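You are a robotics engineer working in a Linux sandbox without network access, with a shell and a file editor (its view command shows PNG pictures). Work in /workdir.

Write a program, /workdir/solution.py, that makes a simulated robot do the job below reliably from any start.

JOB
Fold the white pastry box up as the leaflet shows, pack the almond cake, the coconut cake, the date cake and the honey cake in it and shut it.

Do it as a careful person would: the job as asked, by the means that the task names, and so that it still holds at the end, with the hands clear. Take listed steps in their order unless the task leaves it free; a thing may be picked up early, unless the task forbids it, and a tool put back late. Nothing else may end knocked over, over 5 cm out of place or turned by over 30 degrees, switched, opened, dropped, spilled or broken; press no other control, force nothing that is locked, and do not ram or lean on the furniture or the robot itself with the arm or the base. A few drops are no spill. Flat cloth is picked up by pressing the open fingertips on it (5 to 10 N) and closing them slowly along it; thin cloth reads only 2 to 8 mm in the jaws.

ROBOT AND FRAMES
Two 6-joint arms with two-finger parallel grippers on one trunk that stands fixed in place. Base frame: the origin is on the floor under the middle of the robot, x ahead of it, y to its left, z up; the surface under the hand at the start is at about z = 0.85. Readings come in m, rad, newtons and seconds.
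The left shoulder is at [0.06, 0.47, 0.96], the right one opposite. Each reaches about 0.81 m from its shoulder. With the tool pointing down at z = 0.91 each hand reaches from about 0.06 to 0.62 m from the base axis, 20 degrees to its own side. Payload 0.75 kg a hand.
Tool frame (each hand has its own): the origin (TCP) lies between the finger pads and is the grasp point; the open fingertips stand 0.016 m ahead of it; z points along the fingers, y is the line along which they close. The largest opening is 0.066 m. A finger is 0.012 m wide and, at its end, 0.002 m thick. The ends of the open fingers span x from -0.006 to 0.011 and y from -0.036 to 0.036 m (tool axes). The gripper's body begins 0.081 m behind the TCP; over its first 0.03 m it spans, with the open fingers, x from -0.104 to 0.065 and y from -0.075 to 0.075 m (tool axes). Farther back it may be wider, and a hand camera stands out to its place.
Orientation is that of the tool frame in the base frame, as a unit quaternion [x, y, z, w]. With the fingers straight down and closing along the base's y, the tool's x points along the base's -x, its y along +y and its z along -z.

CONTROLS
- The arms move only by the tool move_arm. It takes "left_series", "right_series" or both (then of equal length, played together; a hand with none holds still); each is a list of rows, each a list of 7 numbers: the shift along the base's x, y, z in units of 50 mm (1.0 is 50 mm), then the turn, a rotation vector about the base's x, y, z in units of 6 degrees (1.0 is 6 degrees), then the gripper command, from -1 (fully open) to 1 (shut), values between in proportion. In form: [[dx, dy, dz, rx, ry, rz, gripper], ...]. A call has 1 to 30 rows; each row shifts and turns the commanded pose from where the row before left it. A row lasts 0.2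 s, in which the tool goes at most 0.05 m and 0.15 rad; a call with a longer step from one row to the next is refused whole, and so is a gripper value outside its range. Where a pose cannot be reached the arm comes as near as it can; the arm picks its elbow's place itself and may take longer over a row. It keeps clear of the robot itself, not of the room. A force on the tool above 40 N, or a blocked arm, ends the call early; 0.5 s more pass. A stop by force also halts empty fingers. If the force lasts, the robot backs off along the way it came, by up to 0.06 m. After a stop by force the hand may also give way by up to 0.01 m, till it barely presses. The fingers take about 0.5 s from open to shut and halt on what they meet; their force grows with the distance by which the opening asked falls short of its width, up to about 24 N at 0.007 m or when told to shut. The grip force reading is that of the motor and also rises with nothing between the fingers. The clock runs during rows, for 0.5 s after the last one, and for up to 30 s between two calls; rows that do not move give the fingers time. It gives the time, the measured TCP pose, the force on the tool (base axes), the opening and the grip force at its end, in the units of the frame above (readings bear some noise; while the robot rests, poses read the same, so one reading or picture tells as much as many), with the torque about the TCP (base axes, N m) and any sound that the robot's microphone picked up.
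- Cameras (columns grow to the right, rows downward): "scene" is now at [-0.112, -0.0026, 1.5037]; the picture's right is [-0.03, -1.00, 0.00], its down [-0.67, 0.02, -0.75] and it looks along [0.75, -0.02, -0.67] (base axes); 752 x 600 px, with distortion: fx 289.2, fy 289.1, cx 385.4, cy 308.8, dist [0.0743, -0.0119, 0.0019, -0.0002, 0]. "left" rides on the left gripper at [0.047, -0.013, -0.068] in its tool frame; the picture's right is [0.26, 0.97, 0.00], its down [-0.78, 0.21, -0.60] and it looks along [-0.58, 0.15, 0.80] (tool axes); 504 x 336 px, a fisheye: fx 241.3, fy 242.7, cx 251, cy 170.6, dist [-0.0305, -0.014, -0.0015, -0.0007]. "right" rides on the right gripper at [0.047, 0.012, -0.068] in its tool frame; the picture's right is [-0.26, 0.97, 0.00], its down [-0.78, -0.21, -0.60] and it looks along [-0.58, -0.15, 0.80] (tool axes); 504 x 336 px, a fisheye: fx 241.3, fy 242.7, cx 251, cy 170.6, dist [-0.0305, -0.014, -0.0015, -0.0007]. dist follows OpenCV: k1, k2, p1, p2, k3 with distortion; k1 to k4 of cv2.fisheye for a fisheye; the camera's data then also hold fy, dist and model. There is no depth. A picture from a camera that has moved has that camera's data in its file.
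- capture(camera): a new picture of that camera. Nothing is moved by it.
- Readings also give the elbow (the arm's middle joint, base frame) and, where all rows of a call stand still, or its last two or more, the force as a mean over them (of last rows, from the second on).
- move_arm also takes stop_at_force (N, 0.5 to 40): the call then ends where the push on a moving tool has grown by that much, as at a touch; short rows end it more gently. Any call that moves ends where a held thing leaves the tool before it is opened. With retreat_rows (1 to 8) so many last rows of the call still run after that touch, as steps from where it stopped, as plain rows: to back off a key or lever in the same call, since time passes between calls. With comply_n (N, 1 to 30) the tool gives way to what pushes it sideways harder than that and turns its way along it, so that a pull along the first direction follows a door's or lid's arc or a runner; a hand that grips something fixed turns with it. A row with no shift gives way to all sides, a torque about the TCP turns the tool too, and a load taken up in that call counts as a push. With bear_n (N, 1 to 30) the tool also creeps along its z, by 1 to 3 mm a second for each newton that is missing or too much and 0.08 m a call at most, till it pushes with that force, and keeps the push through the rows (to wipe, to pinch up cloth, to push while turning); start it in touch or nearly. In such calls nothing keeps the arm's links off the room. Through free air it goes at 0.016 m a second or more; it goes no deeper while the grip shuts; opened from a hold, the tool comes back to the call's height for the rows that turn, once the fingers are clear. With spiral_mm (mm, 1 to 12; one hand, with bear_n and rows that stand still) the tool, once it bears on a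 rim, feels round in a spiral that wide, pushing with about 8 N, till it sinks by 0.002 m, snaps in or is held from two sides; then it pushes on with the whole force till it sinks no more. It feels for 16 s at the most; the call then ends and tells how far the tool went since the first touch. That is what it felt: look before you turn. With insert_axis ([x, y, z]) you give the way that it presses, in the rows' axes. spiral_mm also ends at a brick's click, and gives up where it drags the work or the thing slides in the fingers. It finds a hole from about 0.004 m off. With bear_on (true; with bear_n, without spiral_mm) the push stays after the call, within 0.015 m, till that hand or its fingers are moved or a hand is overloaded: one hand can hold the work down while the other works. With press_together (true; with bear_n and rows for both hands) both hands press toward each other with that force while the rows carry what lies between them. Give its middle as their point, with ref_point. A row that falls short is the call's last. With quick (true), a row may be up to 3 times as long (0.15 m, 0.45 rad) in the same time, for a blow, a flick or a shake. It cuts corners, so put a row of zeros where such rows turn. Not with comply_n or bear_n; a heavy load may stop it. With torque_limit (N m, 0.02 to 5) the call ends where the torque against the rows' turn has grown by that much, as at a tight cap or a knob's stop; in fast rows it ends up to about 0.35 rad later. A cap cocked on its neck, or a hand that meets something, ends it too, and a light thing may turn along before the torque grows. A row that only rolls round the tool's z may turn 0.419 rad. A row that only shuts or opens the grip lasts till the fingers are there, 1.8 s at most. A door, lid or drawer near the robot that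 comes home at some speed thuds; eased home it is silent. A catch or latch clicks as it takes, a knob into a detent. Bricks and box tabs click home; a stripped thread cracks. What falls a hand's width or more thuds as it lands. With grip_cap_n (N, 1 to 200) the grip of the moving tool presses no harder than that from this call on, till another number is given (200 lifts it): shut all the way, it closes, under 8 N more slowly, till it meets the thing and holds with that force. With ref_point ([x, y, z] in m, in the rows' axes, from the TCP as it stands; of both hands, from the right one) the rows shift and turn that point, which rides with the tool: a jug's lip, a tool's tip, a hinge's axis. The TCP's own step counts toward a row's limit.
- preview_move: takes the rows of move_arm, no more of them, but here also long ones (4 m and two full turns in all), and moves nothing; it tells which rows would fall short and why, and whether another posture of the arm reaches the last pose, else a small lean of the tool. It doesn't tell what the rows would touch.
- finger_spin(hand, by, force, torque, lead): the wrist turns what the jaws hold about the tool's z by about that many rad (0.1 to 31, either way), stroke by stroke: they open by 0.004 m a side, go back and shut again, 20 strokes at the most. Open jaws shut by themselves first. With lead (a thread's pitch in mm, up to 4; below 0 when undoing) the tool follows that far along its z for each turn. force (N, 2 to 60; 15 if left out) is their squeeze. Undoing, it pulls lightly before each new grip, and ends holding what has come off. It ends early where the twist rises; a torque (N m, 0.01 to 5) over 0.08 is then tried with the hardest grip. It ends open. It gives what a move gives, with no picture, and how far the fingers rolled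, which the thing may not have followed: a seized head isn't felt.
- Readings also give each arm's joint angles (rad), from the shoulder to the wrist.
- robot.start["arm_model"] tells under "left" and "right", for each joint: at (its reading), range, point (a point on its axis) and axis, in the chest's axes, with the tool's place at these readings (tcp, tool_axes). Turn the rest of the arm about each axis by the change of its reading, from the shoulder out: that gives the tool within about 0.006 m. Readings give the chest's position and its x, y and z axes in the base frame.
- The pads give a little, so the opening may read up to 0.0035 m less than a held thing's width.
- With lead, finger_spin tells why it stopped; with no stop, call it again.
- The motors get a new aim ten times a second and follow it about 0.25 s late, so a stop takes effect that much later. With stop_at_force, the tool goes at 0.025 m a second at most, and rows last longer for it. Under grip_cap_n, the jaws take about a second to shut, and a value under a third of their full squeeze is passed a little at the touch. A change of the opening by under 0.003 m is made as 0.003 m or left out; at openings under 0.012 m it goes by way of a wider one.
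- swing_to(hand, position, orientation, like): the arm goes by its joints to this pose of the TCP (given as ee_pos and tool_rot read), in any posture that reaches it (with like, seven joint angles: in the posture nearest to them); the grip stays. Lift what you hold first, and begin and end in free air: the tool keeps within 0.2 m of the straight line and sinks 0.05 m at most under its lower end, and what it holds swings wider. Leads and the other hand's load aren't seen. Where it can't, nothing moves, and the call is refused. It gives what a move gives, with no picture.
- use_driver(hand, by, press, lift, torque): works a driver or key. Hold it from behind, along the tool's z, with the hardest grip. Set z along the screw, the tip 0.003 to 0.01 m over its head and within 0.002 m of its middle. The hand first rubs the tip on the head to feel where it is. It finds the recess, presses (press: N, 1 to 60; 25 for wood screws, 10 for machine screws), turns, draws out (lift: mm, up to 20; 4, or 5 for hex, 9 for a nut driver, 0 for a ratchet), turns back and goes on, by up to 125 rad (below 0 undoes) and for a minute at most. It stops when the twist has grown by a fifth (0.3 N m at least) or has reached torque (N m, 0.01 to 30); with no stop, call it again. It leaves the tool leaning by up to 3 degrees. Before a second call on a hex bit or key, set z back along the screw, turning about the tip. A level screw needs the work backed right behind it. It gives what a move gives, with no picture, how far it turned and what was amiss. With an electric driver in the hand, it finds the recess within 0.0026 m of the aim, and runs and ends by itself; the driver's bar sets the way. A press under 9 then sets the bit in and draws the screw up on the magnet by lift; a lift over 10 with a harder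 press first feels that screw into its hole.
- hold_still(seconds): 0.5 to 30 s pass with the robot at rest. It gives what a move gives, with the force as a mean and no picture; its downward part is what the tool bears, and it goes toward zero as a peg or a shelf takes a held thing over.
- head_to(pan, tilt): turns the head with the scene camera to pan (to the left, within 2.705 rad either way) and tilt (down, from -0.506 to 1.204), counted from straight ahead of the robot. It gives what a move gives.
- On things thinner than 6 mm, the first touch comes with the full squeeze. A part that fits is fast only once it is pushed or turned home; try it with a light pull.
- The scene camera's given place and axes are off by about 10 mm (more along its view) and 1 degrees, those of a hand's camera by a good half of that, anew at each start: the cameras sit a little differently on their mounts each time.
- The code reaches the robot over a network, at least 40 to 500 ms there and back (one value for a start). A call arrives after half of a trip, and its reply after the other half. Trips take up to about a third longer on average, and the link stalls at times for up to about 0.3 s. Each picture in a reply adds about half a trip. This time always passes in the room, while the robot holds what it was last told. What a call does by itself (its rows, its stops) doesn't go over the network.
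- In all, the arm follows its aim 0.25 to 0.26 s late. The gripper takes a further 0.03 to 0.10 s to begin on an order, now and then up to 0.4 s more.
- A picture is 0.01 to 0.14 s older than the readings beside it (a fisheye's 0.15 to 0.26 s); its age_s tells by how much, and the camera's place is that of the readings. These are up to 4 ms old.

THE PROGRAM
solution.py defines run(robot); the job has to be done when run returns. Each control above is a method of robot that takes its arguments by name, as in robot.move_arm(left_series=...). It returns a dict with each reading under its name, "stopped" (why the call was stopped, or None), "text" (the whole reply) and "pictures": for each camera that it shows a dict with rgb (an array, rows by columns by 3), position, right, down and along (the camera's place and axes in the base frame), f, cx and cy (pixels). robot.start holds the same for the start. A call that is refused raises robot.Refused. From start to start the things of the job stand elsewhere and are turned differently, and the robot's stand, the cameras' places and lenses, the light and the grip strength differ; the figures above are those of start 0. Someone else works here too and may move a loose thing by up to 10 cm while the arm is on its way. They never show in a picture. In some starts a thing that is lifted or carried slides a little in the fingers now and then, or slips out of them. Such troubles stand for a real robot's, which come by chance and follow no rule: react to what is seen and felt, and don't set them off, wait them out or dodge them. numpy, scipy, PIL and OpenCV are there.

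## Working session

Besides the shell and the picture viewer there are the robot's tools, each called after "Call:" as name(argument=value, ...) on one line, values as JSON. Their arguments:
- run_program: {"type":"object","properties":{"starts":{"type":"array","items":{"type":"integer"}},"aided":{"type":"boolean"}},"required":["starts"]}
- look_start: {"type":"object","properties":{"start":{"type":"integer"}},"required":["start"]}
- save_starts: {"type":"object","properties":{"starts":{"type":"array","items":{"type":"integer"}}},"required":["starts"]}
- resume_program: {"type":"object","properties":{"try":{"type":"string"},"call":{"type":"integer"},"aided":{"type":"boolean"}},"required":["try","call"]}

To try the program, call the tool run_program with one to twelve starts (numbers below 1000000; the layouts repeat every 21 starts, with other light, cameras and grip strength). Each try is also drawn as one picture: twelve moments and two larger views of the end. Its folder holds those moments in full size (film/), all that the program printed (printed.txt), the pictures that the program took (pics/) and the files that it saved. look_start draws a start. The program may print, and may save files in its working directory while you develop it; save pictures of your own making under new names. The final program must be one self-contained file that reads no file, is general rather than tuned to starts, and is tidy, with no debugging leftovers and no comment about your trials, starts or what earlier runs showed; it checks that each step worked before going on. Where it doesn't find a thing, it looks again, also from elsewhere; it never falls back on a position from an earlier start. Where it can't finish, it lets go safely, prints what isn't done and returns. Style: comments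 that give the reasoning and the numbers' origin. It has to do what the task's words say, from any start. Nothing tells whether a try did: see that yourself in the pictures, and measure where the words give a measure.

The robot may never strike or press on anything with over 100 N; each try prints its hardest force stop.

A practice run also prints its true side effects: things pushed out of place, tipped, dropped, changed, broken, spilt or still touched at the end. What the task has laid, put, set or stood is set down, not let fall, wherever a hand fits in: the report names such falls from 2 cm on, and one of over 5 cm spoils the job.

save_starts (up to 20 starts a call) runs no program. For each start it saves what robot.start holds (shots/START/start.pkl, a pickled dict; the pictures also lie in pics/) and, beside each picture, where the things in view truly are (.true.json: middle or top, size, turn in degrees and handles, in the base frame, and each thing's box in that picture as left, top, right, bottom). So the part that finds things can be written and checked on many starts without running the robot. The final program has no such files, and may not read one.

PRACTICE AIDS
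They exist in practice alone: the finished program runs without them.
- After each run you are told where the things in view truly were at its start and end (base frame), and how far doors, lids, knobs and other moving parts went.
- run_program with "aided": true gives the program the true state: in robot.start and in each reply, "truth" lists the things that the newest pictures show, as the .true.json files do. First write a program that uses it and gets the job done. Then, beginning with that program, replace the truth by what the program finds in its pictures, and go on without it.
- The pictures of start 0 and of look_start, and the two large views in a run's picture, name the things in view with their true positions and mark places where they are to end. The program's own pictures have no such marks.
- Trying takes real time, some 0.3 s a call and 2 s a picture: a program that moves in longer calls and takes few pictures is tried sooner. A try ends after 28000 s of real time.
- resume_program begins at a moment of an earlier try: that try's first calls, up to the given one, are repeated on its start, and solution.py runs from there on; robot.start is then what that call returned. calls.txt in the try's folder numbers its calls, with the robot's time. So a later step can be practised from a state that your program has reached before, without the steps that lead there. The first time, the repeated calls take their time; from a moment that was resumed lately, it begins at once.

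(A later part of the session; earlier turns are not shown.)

```bash
cd /workdir; cat dev/p3_belief.py dev/p4_motion.py
```

```text
# ---------------------------------------------------------------- what is known, and how well

TIP = np.array([0.004, 0.0, 0.016])    # the middle between the fingertips, in tool axes
JAW = 1.035                            # the fingertips' true gap for each metre of the reading


def finger_marks(opening):
    """Points and directions on the three edges that outline each finger for its hand camera."""
    half = opening / JAW / 2
    edges = [((0.0086, half + 0.0019, 0.016), (0.206, 0.422, -1), np.linspace(0.003, 0.028, 12)),
             ((-0.001, half - 0.0004, 0.016), (-0.355, 0.095, -1), np.linspace(0.003, 0.045, 14)),
             ((0.0086, half - 0.0004, 0.016), (-1, 0, 0), np.linspace(0.0024, 0.0072, 5))]
    marks = [(TIP + JAW * ((np.array(p) + t * np.array(d)) * (1, s, 1) - TIP), unit(d) * (1, s, 1),
              (0.006, s * (half + 0.003), -0.004))
             for s in (1, -1) for p, d, ts in edges for t in ts]
    return map(np.array, zip(*marks))


def fit_mount(photo, mount, opening, rng):
    """Shift the camera on its hand till the black fingers lie where the picture shows them."""
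    points, directions, cores = finger_marks(opening)
    pic, shift, sd = photo.pic, np.zeros(3), 0.006
    for reach, spread in ((45, 1), (20, 0.35), (6, 0.1), (3, 0), (3, 0)):
        camera = pose(p=shift) @ mount
        px = project(pic, camera, points)
        along = unit(project(pic, camera, points + 1e-3 * directions) - px)
        normal = np.c_[-along[:, 1], along[:, 0]]
        normal *= np.sign(((px - project(pic, camera, cores)) * normal).sum(1))[:, None]
        A = np.stack([((project(pic, camera, points - 1e-4 * e) - px) * normal).sum(1) for e in (X, Y, Z)], 1) * sd / 1e-4
        s = np.arange(-reach - 3, reach + 3.01, 0.5)
        profile = photo.sample(photo.grey, px[:, None] + s[:, None] * normal[:, None])
        rise = gaussian_filter1d(profile, 1.8, order=1, mode="nearest") * 5 * (np.roll(profile, 5, 1) < 110)
        offset, strength = peaks(rise, s)
        merit = strength**2 / (strength**2 + 400)
        if spread:
            shift = shift + sd * search(A, offset, merit, shift / sd, spread, 15 * spread, reach, rng)
        else:
            w = merit[:, 0] / (1 + offset[:, 0] ** 2)
            shift = shift + sd * np.linalg.solve(A.T @ (w[:, None] * A) + np.eye(3), A.T @ (w * offset[:, 0]))
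    return pose(p=shift) @ mount, w.mean()


class Belief:
    """A Kalman filter over the robot's errors and the box's state, fed with pictures of the box.

    Each arm has fixed errors of its joints' zeros, a smaller part that changes with the
    posture, and a lean of its camera. The head camera has a fixed error of its own."""

    ZERO = {"left": slice(0, 6), "right": slice(6, 12)}
    WANDER = {"left": slice(12, 18), "right": slice(18, 24)}
    LEAN = {"left": slice(24, 30), "right": slice(30, 36), "scene": slice(36, 42)}
    BOX, ANGLES = slice(42, 45), slice(45, 45 + len(FLAPS))
    WANDER_SD = np.array([0.2, 0.2, 0.25, 0.3, 0.35, 0.3]) * DEG

    def __init__(self, start):
        chest = np.array(start["chest position"])
        self.chain = {h: Chain(start["arm_model"][h], chest) for h in HANDS}
        self.given_mount = {h: inverse(read_pose(start, h)) @ given_pose(start["pictures"][h]) for h in HANDS}
        self.mount = {}
        self.q = {h: self.chain[h].at for h in HANDS}
        self.rng = np.random.default_rng(0)
        self.x = np.zeros(45 + len(FLAPS))
        zero, lean = np.array([1.5, 1.2, 1.5, 2.5, 2.5, 2.5]) * DEG, [0.0008] * 3 + [0.006] * 3
        sd = np.r_[zero, zero, self.WANDER_SD, self.WANDER_SD, lean, lean, 0.007, 0.007, 0.012, [DEG] * 3,
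                   0.02, 0.02, 0.08, np.full(len(FLAPS), 0.2 * DEG)]
        self.P = np.diag(sd**2)

    def read(self, h, tool, near):
        """Take in a hand's pose as the motors read it."""
        q = self.chain[h].solve(tool, near)[0]
        # What changes with the posture is forgotten over about 0.6 rad of travel.
        keep = np.ones(len(self.x))
        keep[self.WANDER[h]] = np.exp(-np.linalg.norm((q - self.q[h]) * (1, 1, 1, 0.6, 0.6, 0.3)) / 0.6)
        self.x *= keep
        self.P *= np.outer(keep, keep)
        self.P[self.WANDER[h], self.WANDER[h]] += np.diag((1 - keep[self.WANDER[h]] ** 2) * self.WANDER_SD**2)
        self.q[h] = q

    def error(self, h, x=None):
        x = self.x if x is None else x
        return x[self.ZERO[h]] + x[self.WANDER[h]]

    def tool(self, h, x=None):
        return self.chain[h].forward(self.q[h] + self.error(h, x))[0]

    def box(self, x=None):
        bx, by, yaw = (self.x if x is None else x)[self.BOX]
        return pose(turn(yaw * Z), (bx, by, TABLE))

    def angles(self):
        return self.x[self.ANGLES].copy()

    def angle(self, flap):
        return self.x[self.ANGLES][FLAPS.index(flap)]

    def camera(self, name, pic, x=None):
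        x = self.x if x is None else x
        if name == "scene":
            return given_pose(pic) @ nudge(x[self.LEAN[name]])
        # The fingers fix the camera but for a turn about their tips.
        return self.tool(name, x) @ pose(p=TIP) @ nudge(x[self.LEAN[name]]) @ pose(p=-TIP) @ self.mount[name]

    def assume(self, where, value, sd):
        """Replace some of the state by a new value that owes nothing to the rest."""
        self.x[where] = value
        self.P[where, :] = self.P[:, where] = 0
        index = np.arange(len(self.x))[where]
        self.P[index, index] = np.square(sd)

    def assume_angle(self, flap, degrees, sd):
        self.assume(self.ANGLES.start + FLAPS.index(flap), degrees * DEG, sd * DEG)

    def doubt_box(self, shift, yaw):
        self.P[self.BOX, self.BOX] += np.diag([shift, shift, yaw * DEG]) ** 2

    def see(self, name, photo, least=0.4):
        """Take in one picture. Gives the share of the marks in sight that met an edge."""
        def relative(x):
            return inverse(self.box(x)) @ self.camera(name, photo.pic, x)

        def change(x):
            D = seen_from @ inverse(relative(x))
            return np.r_[D[:3, 3], rotvec(D[:3, :3]), x[self.ANGLES] - self.x[self.ANGLES]]

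        seen_from = relative(self.x)
        H = np.zeros((6 + len(FLAPS), len(self.x)))
        H[6:, self.ANGLES] = np.eye(len(FLAPS))
        parts = [self.LEAN[name], self.BOX] + ([] if name == "scene" else [self.ZERO[name], self.WANDER[name]])
        for i in np.r_[tuple(parts)]:
            H[:, i] = change(self.x + 1e-5 * np.eye(len(self.x))[i]) / 1e-5
        S = H @ self.P @ H.T + np.diag(np.r_[[0.0004] * 3, [0.003] * 3, np.zeros(len(FLAPS))] ** 2)
        found = photo.fit(seen_from, self.angles(), S, self.rng)
        if found is None:
            return 0.0
        y, information, index, match = found
        if match.mean() >= least:
            K = self.P @ H.T @ np.linalg.inv(S)
            target = y
            for _ in range(3):
                x = self.x + K @ target
                target = y + H @ (x - self.x) - change(x)
            self.x = x
            self.P = self.P - K @ (S - np.linalg.inv(np.linalg.inv(S) + information)) @ K.T
            self.P = (self.P + self.P.T) / 2
        return match.mean()


def read_pose(reply, h):
    return pose(Rotation.from_quat(reply[h + "_tool_rot"]).as_matrix(), reply[h + "_ee_pos"])


# ---------------------------------------------------------------- moving the hands

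OPEN = 0.066 * JAW


class Trouble(Exception):
    """A step cannot be done or did not work."""


def hand_at(tip, z, y):
    """The tool pose with the fingertips' middle at `tip`, fingers along z, closing along about y."""
    z = unit(z)
    x = unit(np.cross(y, z))
    R = np.array([x, np.cross(z, x), z]).T
    return pose(R, np.asarray(tip, float) - R @ TIP)


def difference(A, B):
    """The shift and turn that lead from pose B to pose A."""
    return np.r_[A[:3, 3] - B[:3, 3], rotvec(A[:3, :3] @ B[:3, :3].T)]


class Step:
    """One row: a true pose of the tool, the jaws' opening, and the force to press with there."""

    def __init__(self, T, gap=None, push=(0, 0, 0)):
        self.T, self.gap, self.push = T, gap, np.array(push, float)


class Arm:
    """Turns true poses into rows, with a lead that makes up for sag and friction."""

    bias = np.zeros(3)

    def __init__(self, h, belief):
        self.h, self.belief, self.chain = h, belief, belief.chain[h]
        self.gap, self.way = OPEN, np.zeros(6)
        self.rebase(0.002)
        q = belief.q[h]
        self.sent = self.chain.forward(q + self.chain.sag(q))[0]

    def rebase(self, doubt):
        """After a stop the robot commands about the pose that it measures."""
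        self.sent = self.chain.forward(self.belief.q[self.h])[0]
        self.doubt, self.last = doubt, None

    def joints(self, poses):
        """True joint angles along the poses, followed on from the present posture."""
        q, out = self.belief.q[self.h] + self.belief.error(self.h), []
        for T in poses:
            q, left = self.chain.solve(T, q)
            if left > 0.002:
                raise Trouble(f"the {self.h} hand does not reach {np.round(T[:3, 3], 3)}")
            out.append(q)
        return out

    def line(self, goals, stride, swing):
        """Steps on straight lines through the goals, one for each row."""
        steps, last = [], self.last or Step(self.belief.tool(self.h), self.gap)
        for goal in goals:
            goal = goal if isinstance(goal, Step) else Step(goal)
            goal = Step(goal.T, last.gap if goal.gap is None else goal.gap, goal.push)
            d = difference(goal.T, last.T)
            n = max(1, int(np.ceil(max(np.linalg.norm(d[:3]) / stride, np.linalg.norm(d[3:]) / swing) - 1e-6)))
            steps += [Step(blend(last.T, goal.T, t), goal.gap, last.push + t * (goal.push - last.push))
                      for t in np.arange(1, n + 1) / n]
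            last = goal
        return steps

    def rows(self, steps):
        rows, error = [], self.belief.error(self.h)
        reached = self.belief.q[self.h] if self.last is None else self.wanted
        for step, q in zip(steps, self.joints([step.T for step in steps])):
            q = q - error
            q = q + self.chain.forward(q)[1][:3].T @ step.push / STIFFNESS
            self.way = np.clip(self.way + (q - reached) / (0.1 * DEG), -1, 1)
            reached = q
            goal = pose(p=self.bias) @ self.chain.forward(q + self.chain.sag(q) + FRICTION * self.way)[0]
            d = difference(goal, self.sent)
            n = int(max(np.linalg.norm(d[:3]) / 0.049, np.linalg.norm(d[3:]) / 0.147)) + 1
            rows += [np.r_[d[:3] / 0.05 / n, d[3:] / (6 * DEG) / n, max(-1, 1 - 2 * step.gap / OPEN)].tolist()] * n
            self.sent = goal
        self.last, self.wanted, self.gap = steps[-1], reached, steps[-1].gap
        return rows

    def learn(self):
        """In free air, what the hand misses by beyond its scatter of 1 mm is an error in `sent`."""
        miss = difference(self.chain.forward(self.belief.q[self.h])[0], self.chain.forward(self.wanted)[0])
        variance = self.doubt**2 + 0.0004**2
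        gain = variance / (variance + 0.001**2)
        self.sent = pose(turn(gain * miss[3:]) @ self.sent[:3, :3], self.sent[:3, 3] + gain * miss[:3])
        self.doubt = np.sqrt((1 - gain) * variance)
        return miss


class Hands:
    """Moves the hands to true poses (as the belief has them) and takes the pictures."""

    def __init__(self, robot):
        self.robot = robot
        self.belief = Belief(robot.start)
        self.note(robot.start)
        self.settled = True
        self.arm = {h: Arm(h, self.belief) for h in HANDS}

    def note(self, reply):
        self.reply = reply
        for h in HANDS:
            self.belief.read(h, read_pose(reply, h), np.array(reply[h + "_joint angles"])[[0, 1, 3, 4, 5, 6]])
        return reply

    def tool(self, h):
        return self.belief.tool(h)

    def tip(self, h):
        return apply(self.tool(h), TIP)

    def aim(self, h):
        return self.tool(h) if self.arm[h].last is None else self.arm[h].last.T

    def force(self, h):
        return np.array(self.reply.get(h + "_mean force", self.reply[h + "_ft_force"]))

    def opening(self, h):
        return self.reply[h + "_opening"] * JAW

    def trim(self, h, axes=(1, 1, 0)):
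        """Under load the hand strays from its aim: lead the next rows by most of that."""
        self.arm[h].bias = self.arm[h].bias + 0.8 * np.array(axes) * (apply(self.aim(h), TIP) - self.tip(h))

    def photo(self, name):
        if not self.settled:    # a picture is up to 0.26 s old, and the arm follows 0.25 s late
            self.note(self.robot.hold_still(seconds=0.5))
            self.settled = True
        pic = self.robot.capture(camera=name)["pictures"][name]
        if name in HANDS:    # the hand may have crept since its last reading
            self.belief.read(name, given_pose(pic) @ inverse(self.belief.given_mount[name]), self.belief.q[name])
        return Photo(pic)

    def move(self, goals, stride=0.038, swing=0.12, rest=0, free=True, **options):
        """Go through the goals ({hand: poses or steps}). Gives the reason of a stop, or None."""
        steps = {h: self.arm[h].line(goals[h], stride, swing) for h in goals}
        for h in steps:
            self.arm[h].joints([step.T for step in steps[h]])
        series = {h: self.arm[h].rows(steps[h]) for h in steps}
        n = max(map(len, series.values())) + rest
        for h in series:
            series[h] += [[0.0] * 6 + series[h][-1][6:]] * (n - len(series[h]))
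        for i in range(0, n, 30):
            reply = self.note(self.robot.move_arm(**{h + "_series": series[h][i:i + 30] for h in series}, **options))
            if reply["stopped"]:
                break
        self.missed, self.settled = {}, rest >= 2
        for h in HANDS:
            if reply["stopped"]:
                self.arm[h].rebase(0.01)
            elif free and h in steps and not steps[h][-1].push.any():
                self.missed[h] = self.arm[h].learn()
        return reply["stopped"]

    def go(self, h, *goals, **options):
        return self.move({h: goals}, **options)
```

```bash
cd /workdir; cat dev/xh.py
```

```text
L, R = HANDS
def tilted(u, v):
    return unit([np.tan(u * DEG), np.tan(v * DEG), -1])
def ramp(x, xs, ys): return float(np.interp(x, xs, ys))
def cs(a): return np.cos(a * DEG), np.sin(a * DEG)
def up(T, d): return pose(p=d * Z) @ T

def see(H, name, tag="", loud=False):
    ph = H.photo(name); b = H.belief
    if name != "scene" and name not in b.mount:
        b.mount[name], w = fit_mount(ph, b.given_mount[name], H.opening(name), b.rng)
    m = b.see(name, ph)
    if loud: say(H, f"see {name} {tag} match {m:.2f} est {vec(b.x[b.BOX] * (1000, 1000, 1 / DEG))} ")

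ALIAS = {"front wall": "front", "wall top": "top", "inner wall": "inner", "back wall": "back", "lid flap": "tuck", "left lid wing": "left wing", "right lid wing": "right wing"}
def cheat(H):
    b = H.belief; t = things(LOG[-1][3]); x = t.get("white pastry box")
    if FAKE: return
    if x: b.assume(b.BOX, [x["centre"][0], x["centre"][1], x["yaw"] * DEG], [0.0005, 0.0005, 0.005])
    for n, v in t.items():
        n = ALIAS.get(n, n)
        if n in FLAPS: b.assume_angle(n, v["now"], 0.7)
FAKE = os.getcwd() == "/tmp"

class Lab:
    def __init__(s, H): s.H, s.b = H, H.belief
    def at(s, p, z, y): return s.b.box() @ hand_at(p, z, y)
    def F(s, f): return s.b.box()[:3, :3] @ np.array(f, float)
    def expect(s, **angles):
        for n, a in angles.items(): s.b.assume_angle(n.replace("_", " "), a, 4)
        cheat(s.H)
    def deg(s, n): return s.b.angle(n) / DEG
    def begin(s, robot):
        H, b, at = s.H, s.b, s.at
        t = things(robot.start)["white pastry box"]
        b.assume(b.BOX, [t["centre"][0], t["centre"][1], t["yaw"] * DEG], [0.001, 0.001, 0.005])
        b.see("scene", Photo(robot.start["pictures"]["scene"]))
        H.move({L: [at((-0.02, 0.03, 0.09), tilted(0, 0), -X)], R: [at((0.22, -0.05, 0.10), tilted(-20, 0), -X)]}, rest=2); see(H, L); see(H, R)
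    def drag(s, goal, n=3):
        H, b, at = s.H, s.b, s.at
        for k in range(n):
            d = np.r_[goal, TABLE] - b.box()[:3, 3]
            if np.linalg.norm(d) < 0.015: break
            if FAKE: b.x[b.BOX][:2] = goal
            d = d * 1.55 * min(1, 0.13 / np.linalg.norm(d))
            T = at((-0.02, 0.06, 0.0028), tilted(10, 10), -X)
            H.move({L: [up(T, 0.02), up(T, 0.007), Step(T, push=(0, 0, -9)), Step(T, push=(0, 0, -9)), Step(pose(p=d) @ T, push=(0, 0, -9)), Step(pose(p=d) @ T, push=(0, 0, -9)), pose(p=d + 0.03 * Z) @ T],
                    R: [hand_at((0.36, -0.13, 0.95), (0, 0.3, -1), Y)]}, stride=0.025)
            cheat(H); say(H, "dragged")
    def hold(s, h, p, z, N=15, y=-X, side=(0, 0, 0), other=None):
        H = s.H; T = s.at(p, z, y)
        goals = {h: [Step(up(T, 0.06), 0.0), up(T, 0.014), up(T, 0.002), Step(T, push=(0, 0, -N / 2)), Step(T, push=(0, 0, -N))]}
        if other: goals[L if h == R else R] = other
        H.move(goals)
        more = N + np.clip(1.3 * (N - H.force(h)[2]), -5, 12)
        s.firm = {h: [Step(T, push=np.array([0, 0, -more]) + s.F(side))]}; say(H, f"hold {more:.0f}", h)
    def carry(s, h, grip, goal, other=None):
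        H, b = s.H, s.b; T = b.box() @ grip
        H.move({h: [Step(up(T, 0.05), 0.035), T, Step(T, 0.0)], **(other or {})}, rest=2, free=False)
        G = pose(turn(goal[2] * DEG * Z), (goal[0], goal[1], TABLE)) @ grip
        H.go(h, up(T, 0.003), up(G, 0.003), G, G, Step(G, 0.035), Step(G, 0.035), up(G, 0.06), free=False)
        b.x[b.BOX] = goal[0], goal[1], goal[2] * DEG; cheat(H); say(H, "carried", h)
    def front(s, h, u=-0.012, N=8, lean=12, split=True, sign=-1):
        H = s.H; r = 0.0955; o = -Y; pad = s.padder((u, -HALF_V), o, sign, lean)
        def clamp(near, far, push=(0, 0, 0), tilt=None):
            near, far = np.array([u, *near]), np.array([u, *far]); g = unit(far - near) if tilt is None else np.array([0, *cs(tilt)])
            return Step(s.at((near + far) / 2, np.cross(g, X) + np.tan(lean * DEG) * X, -sign * g), np.linalg.norm(far - near), s.F(push))
        def along(p, gap, tilt): return np.array(p) + gap * np.array(cs(tilt))
        scoop(s, h, pad, r, o, (6, 15, 28, 40))
        if not FAKE and things(LOG[-1][3]).get("front wall", {}).get("now", 0) < 15: return False
        H.go(h, *[pad(0.078, a, 35, 0.035, push=1.5 * (Z * cs(a)[0] - o * cs(a)[1])) for a in (52, 64, 76, 90)]); say(H, "88", h); H.trim(h)
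        def over(psi, gap, tilt):
            c, sn = cs(psi); p = (-0.0755 + 0.032 * sn, 0.0475 + 0.032 * c)
            return clamp(p, along(p, gap, tilt), 3 * c * Y - 7 * sn * Z, tilt)
        H.go(h, over(20, 0.035, 35), over(40, 0.035, 35), over(58, 0.035, 35)); say(H, "58", h); H.trim(h)
        H.go(h, over(75, 0.035, 32), over(98, 0.035, 30), rest=8); say(H, "98", h); H.arm[h].bias = np.zeros(3)
        def wide(p, tilt, push=(0, 0, 0)): return clamp(p, along(p, OPEN, tilt), push, tilt)
        def roof(front, top, inner, rho=0.034): return apply(front_pose(s, front, top, inner), (u, ROLL_V[1] - rho, -0.0014))[1:]
        def face(front, r): return (-HALF_V - r * cs(front)[0] - 0.0014 * cs(front)[1], 0.0014 + r * cs(front)[1] - 0.0014 * cs(front)[0])
        back = [clamp(p, along(p, g, t), tilt=t) for p, g, t in (((-0.05, 0.066), 0.04, 35), ((-0.066, 0.077), 0.05, 38), ((-0.095, 0.074), 0.06, 42))]
        H.go(h, *back, wide((-0.118, 0.058), 46), wide((-0.122, 0.028), 50), wide(face(25, 0.034), 50), free=False); say(H, "released", h)
        H.go(h, *[wide(face(a, 0.031), ramp(a, (40, 80), (50, 58)), 3.5 * (Z * cs(a)[0] + Y * cs(a)[1])) for a in (45, 60, 75, 91)], rest=1); say(H, "wall up", h); H.trim(h, (1, 1, 1))
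        def fold(psi):
            top = min(psi - 8, 97)
            near = np.array(face(91, ramp(psi, (50, 85), (0.031, 0.014)))) - (ramp(psi, (50, 65, 100, 120), (0, 0.002, 0.002, 0)), 0)
            return clamp(near, roof(91, top, psi - top, ramp(psi, (35, 70, 135), (0.043, 0.035, 0.033))),
                         ramp(psi, (45, 65, 110, 140, 170), (3.5, 0, 0, 4, 5)) * Y - ramp(psi, (45, 70, 100, 135, 170), (0, 4, 7, 7, 5)) * Z)
        H.go(h, *map(fold, (36, 45, 54, 63, 72, 81, 90, 100)), rest=1); say(H, "100", h); H.trim(h, (1, 0, 1))
        pinch = clamp((-0.071, 0.013), (-0.071, 0.013), 4 * Y - 2 * Z, tilt=-5)
        H.go(h, *map(fold, (108, 116, 124, 132, 140, 148, 156)), pinch, rest=5, free=False); say(H, "pinched", h); H.arm[h].bias = np.zeros(3)
        if FAKE or things(LOG[-1][3])["inner wall"]["now"] < 75:
            H.go(h, Step(pinch.T, 0.0, s.F(10 * Y)), rest=3, free=False); say(H, "pushed in", h)
            H.go(h, Step(pinch.T, 0.0, s.F(-6 * Y)), rest=3, free=False); say(H, "pulled out", h)
            H.go(h, Step(pinch.T, 0.0, s.F(8 * Z)), rest=3, free=False); say(H, "pulled up", h)
            H.go(h, Step(pinch.T, 0.0, s.F(-12 * Z)), rest=3, free=False); say(H, "pushed down", h)
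        return True
    def padder(s, c, o, sign, lean=0):
        c = np.array([c[0], c[1], CARD / 2])
        def pad(rad, a, tilt, gap=0.04, lift=0.0, push=(0, 0, 0)):
            (ca, sa), (ct, st), (cl, sl) = cs(a), cs(tilt), cs(lean)
            low = o * ct - Z * st; z = -o * st - Z * ct; z = z * cl + np.cross(Z, o) * sl
            p = c + rad * (o * ca + Z * sa) + ramp(a, (0, 60), (0.001, 0.002)) * (o * sa - Z * ca) + Z * (lift + 0.0048 * abs(sl))
            return Step(s.at(p - low * gap / 2, z, sign * low), gap, s.F(push))
        return pad
    def fold(s, h, name, c, o, r, peak, N, sign, lean=0, end_tilt=35, split=False, last=5, over=None):
        H = s.H; pad = s.padder(c, o, sign, lean)
        H.move({h: [pad(r + 0.007, 0, 10, lift=0.03), pad(r + 0.007, 0, 10, lift=0.006)], **s.firm}); s.firm = {}
        rows = [pad(r + 0.006, 0, 10, push=-6 * Z), pad(r + 0.006, 0, 10, push=-6 * Z), pad(r + 0.002, 0, 10, push=-5 * Z - 3 * o),
                pad(r, 0, 10, push=-5 * Z - 0.6 * N * o), pad(r, 0, 10, push=-4 * Z - N * o), pad(r, 0, 10, push=-N * o)]
        def step(a):
            ca, sa = cs(a)
            push = -ramp(a, (40, 70), (N, 0)) * (o * ca + Z * sa) + ramp(a, (0, 16, 70, peak), (0, 5, 4, last)) * (Z * ca - o * sa)
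            return pad(r - ramp(a, (40, 70), (0, 0.012)), a, ramp(a, (30, 100), (10, end_tilt)), ramp(a, (60, 120), (0.04, 0.028)), push=push)
        arc = [5, 12, 20, 30, 40, 50, 60, 70] + list(np.linspace(70, peak, int((peak - 70) / 14) + 2)[1:])
        if split:
            H.go(h, *rows, *map(step, arc[:4])); say(H, "30", h); rows, arc = [], arc[4:]
            H.go(h, *map(step, arc[:4])); say(H, "70", h); arc = arc[4:]
        H.go(h, *rows, *map(step, arc), rest=1, stride=0.05, swing=0.15); say(H, f"{name} peak", h)
        def down(a, N): return pad(0.035, a, end_tilt, 0.028, push=N * (Z * cs(a)[0] - o * cs(a)[1]))
        def reached():
            p = apply(inverse(s.b.box()) @ H.tool(h), TIP + sign * Y * H.opening(h) / 2) - (*c, CARD / 2)
            return np.arctan2(p[2] - 0.0014, p @ o) / DEG
        if over and (FAKE or things(LOG[-1][3]).get(name, {}).get("now", 99) > 60):
            H.go(h, down(150, 8), down(over + 3, 12), rest=1, free=False); say(H, f"reached {reached():.0f}", h)
            for N in (16, 20, 24):
                if reached() > over - 1.5 or H.go(h, down(over + 8, N), rest=1, free=False): break
                say(H, f"reached {reached():.0f}", h)
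            H.go(h, down(150, 0), down(125, 0), pad(0.04, 100, 35, 0.028), pad(0.07, 80, 35, 0.028), free=False); say(H, "rest"); return
        H.go(h, pad(r, (peak + 80) / 2, end_tilt, 0.028), pad(r + 0.025, 70, end_tilt, 0.028), free=False); say(H, "rest")
    def square(s, h, which):
        sg = 1 if which == "right" else -1; pad = s.padder((sg * HALF_U, 0), sg * X, -sg)
        s.H.go(h, pad(0.075, 62, 25, 0.0), pad(0.036, 55, 25, 0.0), pad(0.035, 80, 25, 0.0), pad(0.035, 92, 25, 0.0, push=-5 * sg * X), rest=2, free=False); say(s.H, "squared", h)
        s.H.go(h, pad(0.036, 65, 25, 0.0), pad(0.075, 70, 25, 0.0), free=False); say(s.H, "rest")
    def ear(s, h, which, end, start_tilt=30, end_tilt=12, lean=0):
        H, b = s.H, s.b; sg = 1 if which == "right" else -1; e = 1 if end == "back" else -1
        P = panel_poses(b.angles())[which + " side"]
        def hand(p, gap, tilt, centred=False):
            ct, st = cs(tilt); inward = -sg * X * ct + Z * st
            return Step(s.at(apply(P, p) - inward * gap / 2, -sg * X * st - Z * ct + np.tan(lean * DEG) * Y, sg * inward), gap)
        def f(a, lift=0.0):
            r = ramp(a, (30, 90), (0.044, 0.04)); ca, sa = cs(a)
            return hand([sg * (HALF_U + ramp(a, (30, 110), (0.018, 0.024)) + lift), e * (EAR_V + r * ca), r * sa], ramp(a, (10, 65), (0.0, 0.055)), ramp(a, (30, 100), (start_tilt, end_tilt)))
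        shut = hand([sg * (HALF_U + 0.024), e * (EAR_V - 0.03), 0.002], 0, end_tilt)
        a0 = min(-25, s.deg(f"{which} {end} ear") - 24)
        H.go(h, f(a0, 0.055), f(a0), *map(f, (*np.arange(a0 + 20, 0, 20), 12, 30, 48, 66, 84, 105, 130)), Step(blend(f(130).T, shut.T, 0.5), 0.03), shut, free=False, rest=2); say(H, "squeezed", h)
        H.go(h, Step(shut.T, 0.04), f(130), f(100, 0.01), f(80, 0.055), free=False); say(H, "ear done")
    def roll(s, h, u=-0.012, tilt=38, end_tilt=-5, sign=-1):
        H = s.H; pad = s.padder((u, -HALF_V), -Y, sign, 12)
        def clamp(near, far, push=(0, 0, 0), gap=None):
            near, far = np.array([u, *near]), np.array([u, *far]); g = unit(far - near)
            return Step(s.at((near + far) / 2, np.cross(g, X) + 0.21 * X, -sign * g), np.linalg.norm(far - near) if gap is None else gap, s.F(push))
        H.go(h, pad(0.064, 0, tilt, OPEN, lift=0.06), pad(0.064, 0, tilt, OPEN, lift=0.008), pad(0.058, 0, tilt, OPEN, lift=0.002),
             pad(0.049, 0, tilt, OPEN, lift=0.002, push=6 * Y),
             *[pad(ramp(a, (0, 20, 60), (0.049, 0.045, 0.031)), a, tilt, OPEN, push=ramp(a, (20, 50), (6, 0)) * Y + 4 * (Z * cs(a)[0] + Y * cs(a)[1])) for a in (8, 18, 30, 45, 60, 75, 90)], rest=1)
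        say(H, "front up", h)
        v = -HALF_V - 0.0015; keep = 4 * Y
        H.go(h, clamp((v, 0.031), (-0.041, 0.062), keep), clamp((v, 0.031), (-0.036, 0.048), keep), clamp((v, 0.030), (-0.037, 0.034), keep - 4 * Z), rest=1); say(H, "top over", h)
        H.go(h, clamp((v, 0.023), (-0.043, 0.023), keep - 4 * Z), clamp((v, 0.017), (-0.053, 0.016), keep / 2 - 4 * Z), rest=1); say(H, "inner down", h)
        H.go(h, clamp((v, 0.014), (-0.066, 0.014 + 0.012 * np.tan(end_tilt * DEG)), gap=0.0), rest=3, free=False); say(H, "pinched", h)


def front_pose(s, front, top, inner):
    q = s.b.angles()
    q[:3] = np.array([front, top, inner]) * DEG
    return panel_poses(q)["inner"]

def flick(s, h, pad, r, o, N, top=35):
    H = s.H
    H.move({h: [pad(r + 0.008, 0, 10, lift=0.03), pad(r + 0.008, 0, 10, lift=0.006)], **s.firm}); s.firm = {}
    H.go(h, pad(r + 0.007, 0, 10, push=-5 * Z), pad(r + 0.007, 0, 10, push=-10 * Z), rest=1); say(H, "down", h)
    H.go(h, pad(r + 0.002, 0, 10, push=-9 * Z - 4 * o), pad(r, 0, 10, push=-8 * Z - 0.7 * N * o), pad(r, 0, 10, push=-6 * Z - N * o), rest=1); say(H, "edge", h)
    def step(a):
        ca, sa = cs(a)
        return pad(r - ramp(a, (10, 35), (0, 0.003)), a, 10, push=-N * (o * ca + Z * sa) + ramp(a, (0, 8), (0, 2.5)) * (Z * ca - o * sa))
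    H.go(h, *map(step, [0, 3, 7, 12] + list(np.arange(18, top + 1, 7)))); say(H, "lifted", h)
    H.go(h, pad(r + 0.015, top, 15), pad(r + 0.012, 10, 30, 0.03), free=False); say(H, "set")

def scoop(s, h, pad, r, o, arc):
    s.H.go(h, pad(r + 0.012, 0, 38, 0.03, lift=0.008), pad(r + 0.008, 0, 38, 0.03, lift=0.003), pad(r - 0.008, 0, 38, 0.03, lift=0.003, push=-2 * o)); say(s.H, "under", h)
    s.H.go(h, *[pad(r - ramp(a, (0, 25), (0.014, 0.022)), a, 38, 0.03, push=2.5 * (Z * cs(a)[0] - o * cs(a)[1])) for a in arc]); say(s.H, "scooped", h)

def precrease(s, h, u=-0.012, lean=10, peak=105, sign=-1, away=None):
    H = s.H; r = 0.0955; o = -Y; pad = s.padder((u, -HALF_V), o, sign, lean)
    def fork(front, top, inner, gap=0.0, rho=0.009, push=(0, 0, 0), lead=0):
        P = front_pose(s, front, top, inner); Q = front_pose(s, front, top, inner + lead)[:3, :3]
        return Step(s.at(apply(P, (u, ROLL_V[1] - rho, 0)), Q @ Y + np.tan(lean * DEG) * X, -sign * Q @ Z), gap, s.F(push))
    scoop(s, h, pad, r, o, (6, 15, 28, 40))
    if not FAKE and things(LOG[-1][3]).get("front wall", {}).get("now", 0) < 15: return False
    H.go(h, pad(0.062, 45, 35, 0.03, push=3 * Z), fork(42, 7, 7, 0.015), fork(42, 7, 7), fork(42, 7, 7), free=False); say(H, "forked", h)
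    path = [fork(ramp(t, (0, 0.7), (42, 3)), 7 + 5 * t, 7 + (peak - 7) * t, push=-4.5 * Z * min(1, 2 * t), lead=6 * min(1, 3 * t)) for t in np.linspace(0.125, 1, 8)]
    H.move({h: path, **(away or {})}, rest=1, free=False); say(H, "bent", h)
    rest = 0.585 * (peak - 13)
    H.go(h, fork(5, 6, (peak + rest) / 2), fork(12, 0, rest), fork(12, 0, rest, 0.025), fork(12, 0, rest, 0.03, 0.065), free=False); s.expect(front=12, top=0, inner=rest); say(H, "let go", h)
    return True

def roll(s, h, u=-0.012, lean=10, sign=-1, tilt=38, wall=90):
    H = s.H; pad = s.padder((u, -HALF_V), -Y, sign, lean)
    def clamp(near, far, push=(0, 0, 0), tilt=None):
        near, far = np.array([u, *near]), np.array([u, *far]); g = unit(far - near) if tilt is None else np.array([0, *cs(tilt)])
        return Step(s.at((near + far) / 2, np.cross(g, X) + np.tan(lean * DEG) * X, -sign * g), np.linalg.norm(far - near), s.F(push))
    def roof(front, top, inner, rho=0.034): return apply(front_pose(s, front, top, inner), (u, ROLL_V[1] - rho, -0.0014))[1:]
    def face(front, r): return (-HALF_V - r * cs(front)[0] - 0.0014 * cs(front)[1], 0.0014 + r * cs(front)[1] - 0.0014 * cs(front)[0])
    iw = s.deg("inner")
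    H.move({h: [pad(0.085, 0, tilt, OPEN, lift=0.03), pad(0.07, 0, tilt, OPEN, lift=0.003), pad(0.056, 0, tilt, OPEN, lift=0.002),
         pad(0.047, 0, tilt, OPEN, lift=0.002, push=2 * Y),
         *[pad(ramp(a, (0, 20, 60), (0.047, 0.042, 0.031)), a, ramp(a, (20, 75), (tilt, 56)), OPEN, push=4 * (Z * cs(a)[0] + Y * cs(a)[1])) for a in (10, 20, 32, 45, 60, 75, wall)]], **s.firm}, rest=1); s.firm = {}
    say(H, "front up", h); H.trim(h, (1, 1, 1))
    def fold(psi):
        top = ramp(psi, (55, 120, 152, 175), (8, 25, 27, 60))
        near = np.array(face(91, ramp(psi, (60, 100), (0.031, 0.018)))) - (ramp(psi, (60, 75, 105, 125), (0, 0.001, 0.001, 0)), 0)
        return clamp(near, roof(91, top, psi - top, ramp(psi, (50, 80, 135), (0.04, 0.035, 0.035))),
                     ramp(psi, (60, 90, 110, 140, 170), (3.5, 1, 1, 4, 5)) * Y - ramp(psi, (65, 100, 135, 170), (0, 5, 6, 3)) * Z)
    H.go(h, *map(fold, (55, 66, 77, 88, 99, 110)), rest=1); say(H, "110", h); H.trim(h, (1, 0, 1))
    pinch = clamp((-0.072, 0.016), (-0.072, 0.016), 4 * Y, tilt=-3)
    H.go(h, *map(fold, (118, 126, 134, 142, 150, 158, 166)), pinch, rest=5, free=False); say(H, "pinched", h); H.arm[h].bias = np.zeros(3)
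    if "click" not in H.reply["text"]:
        H.go(h, Step(pinch.T, 0.0, s.F(4 * Y - 14 * Z)), rest=3, free=False); say(H, "pushed down", h)
        H.go(h, clamp((-0.072, 0.016), (-0.072, 0.016), 4 * Y - 8 * Z, tilt=-12), rest=3, free=False); say(H, "tilted", h)
```

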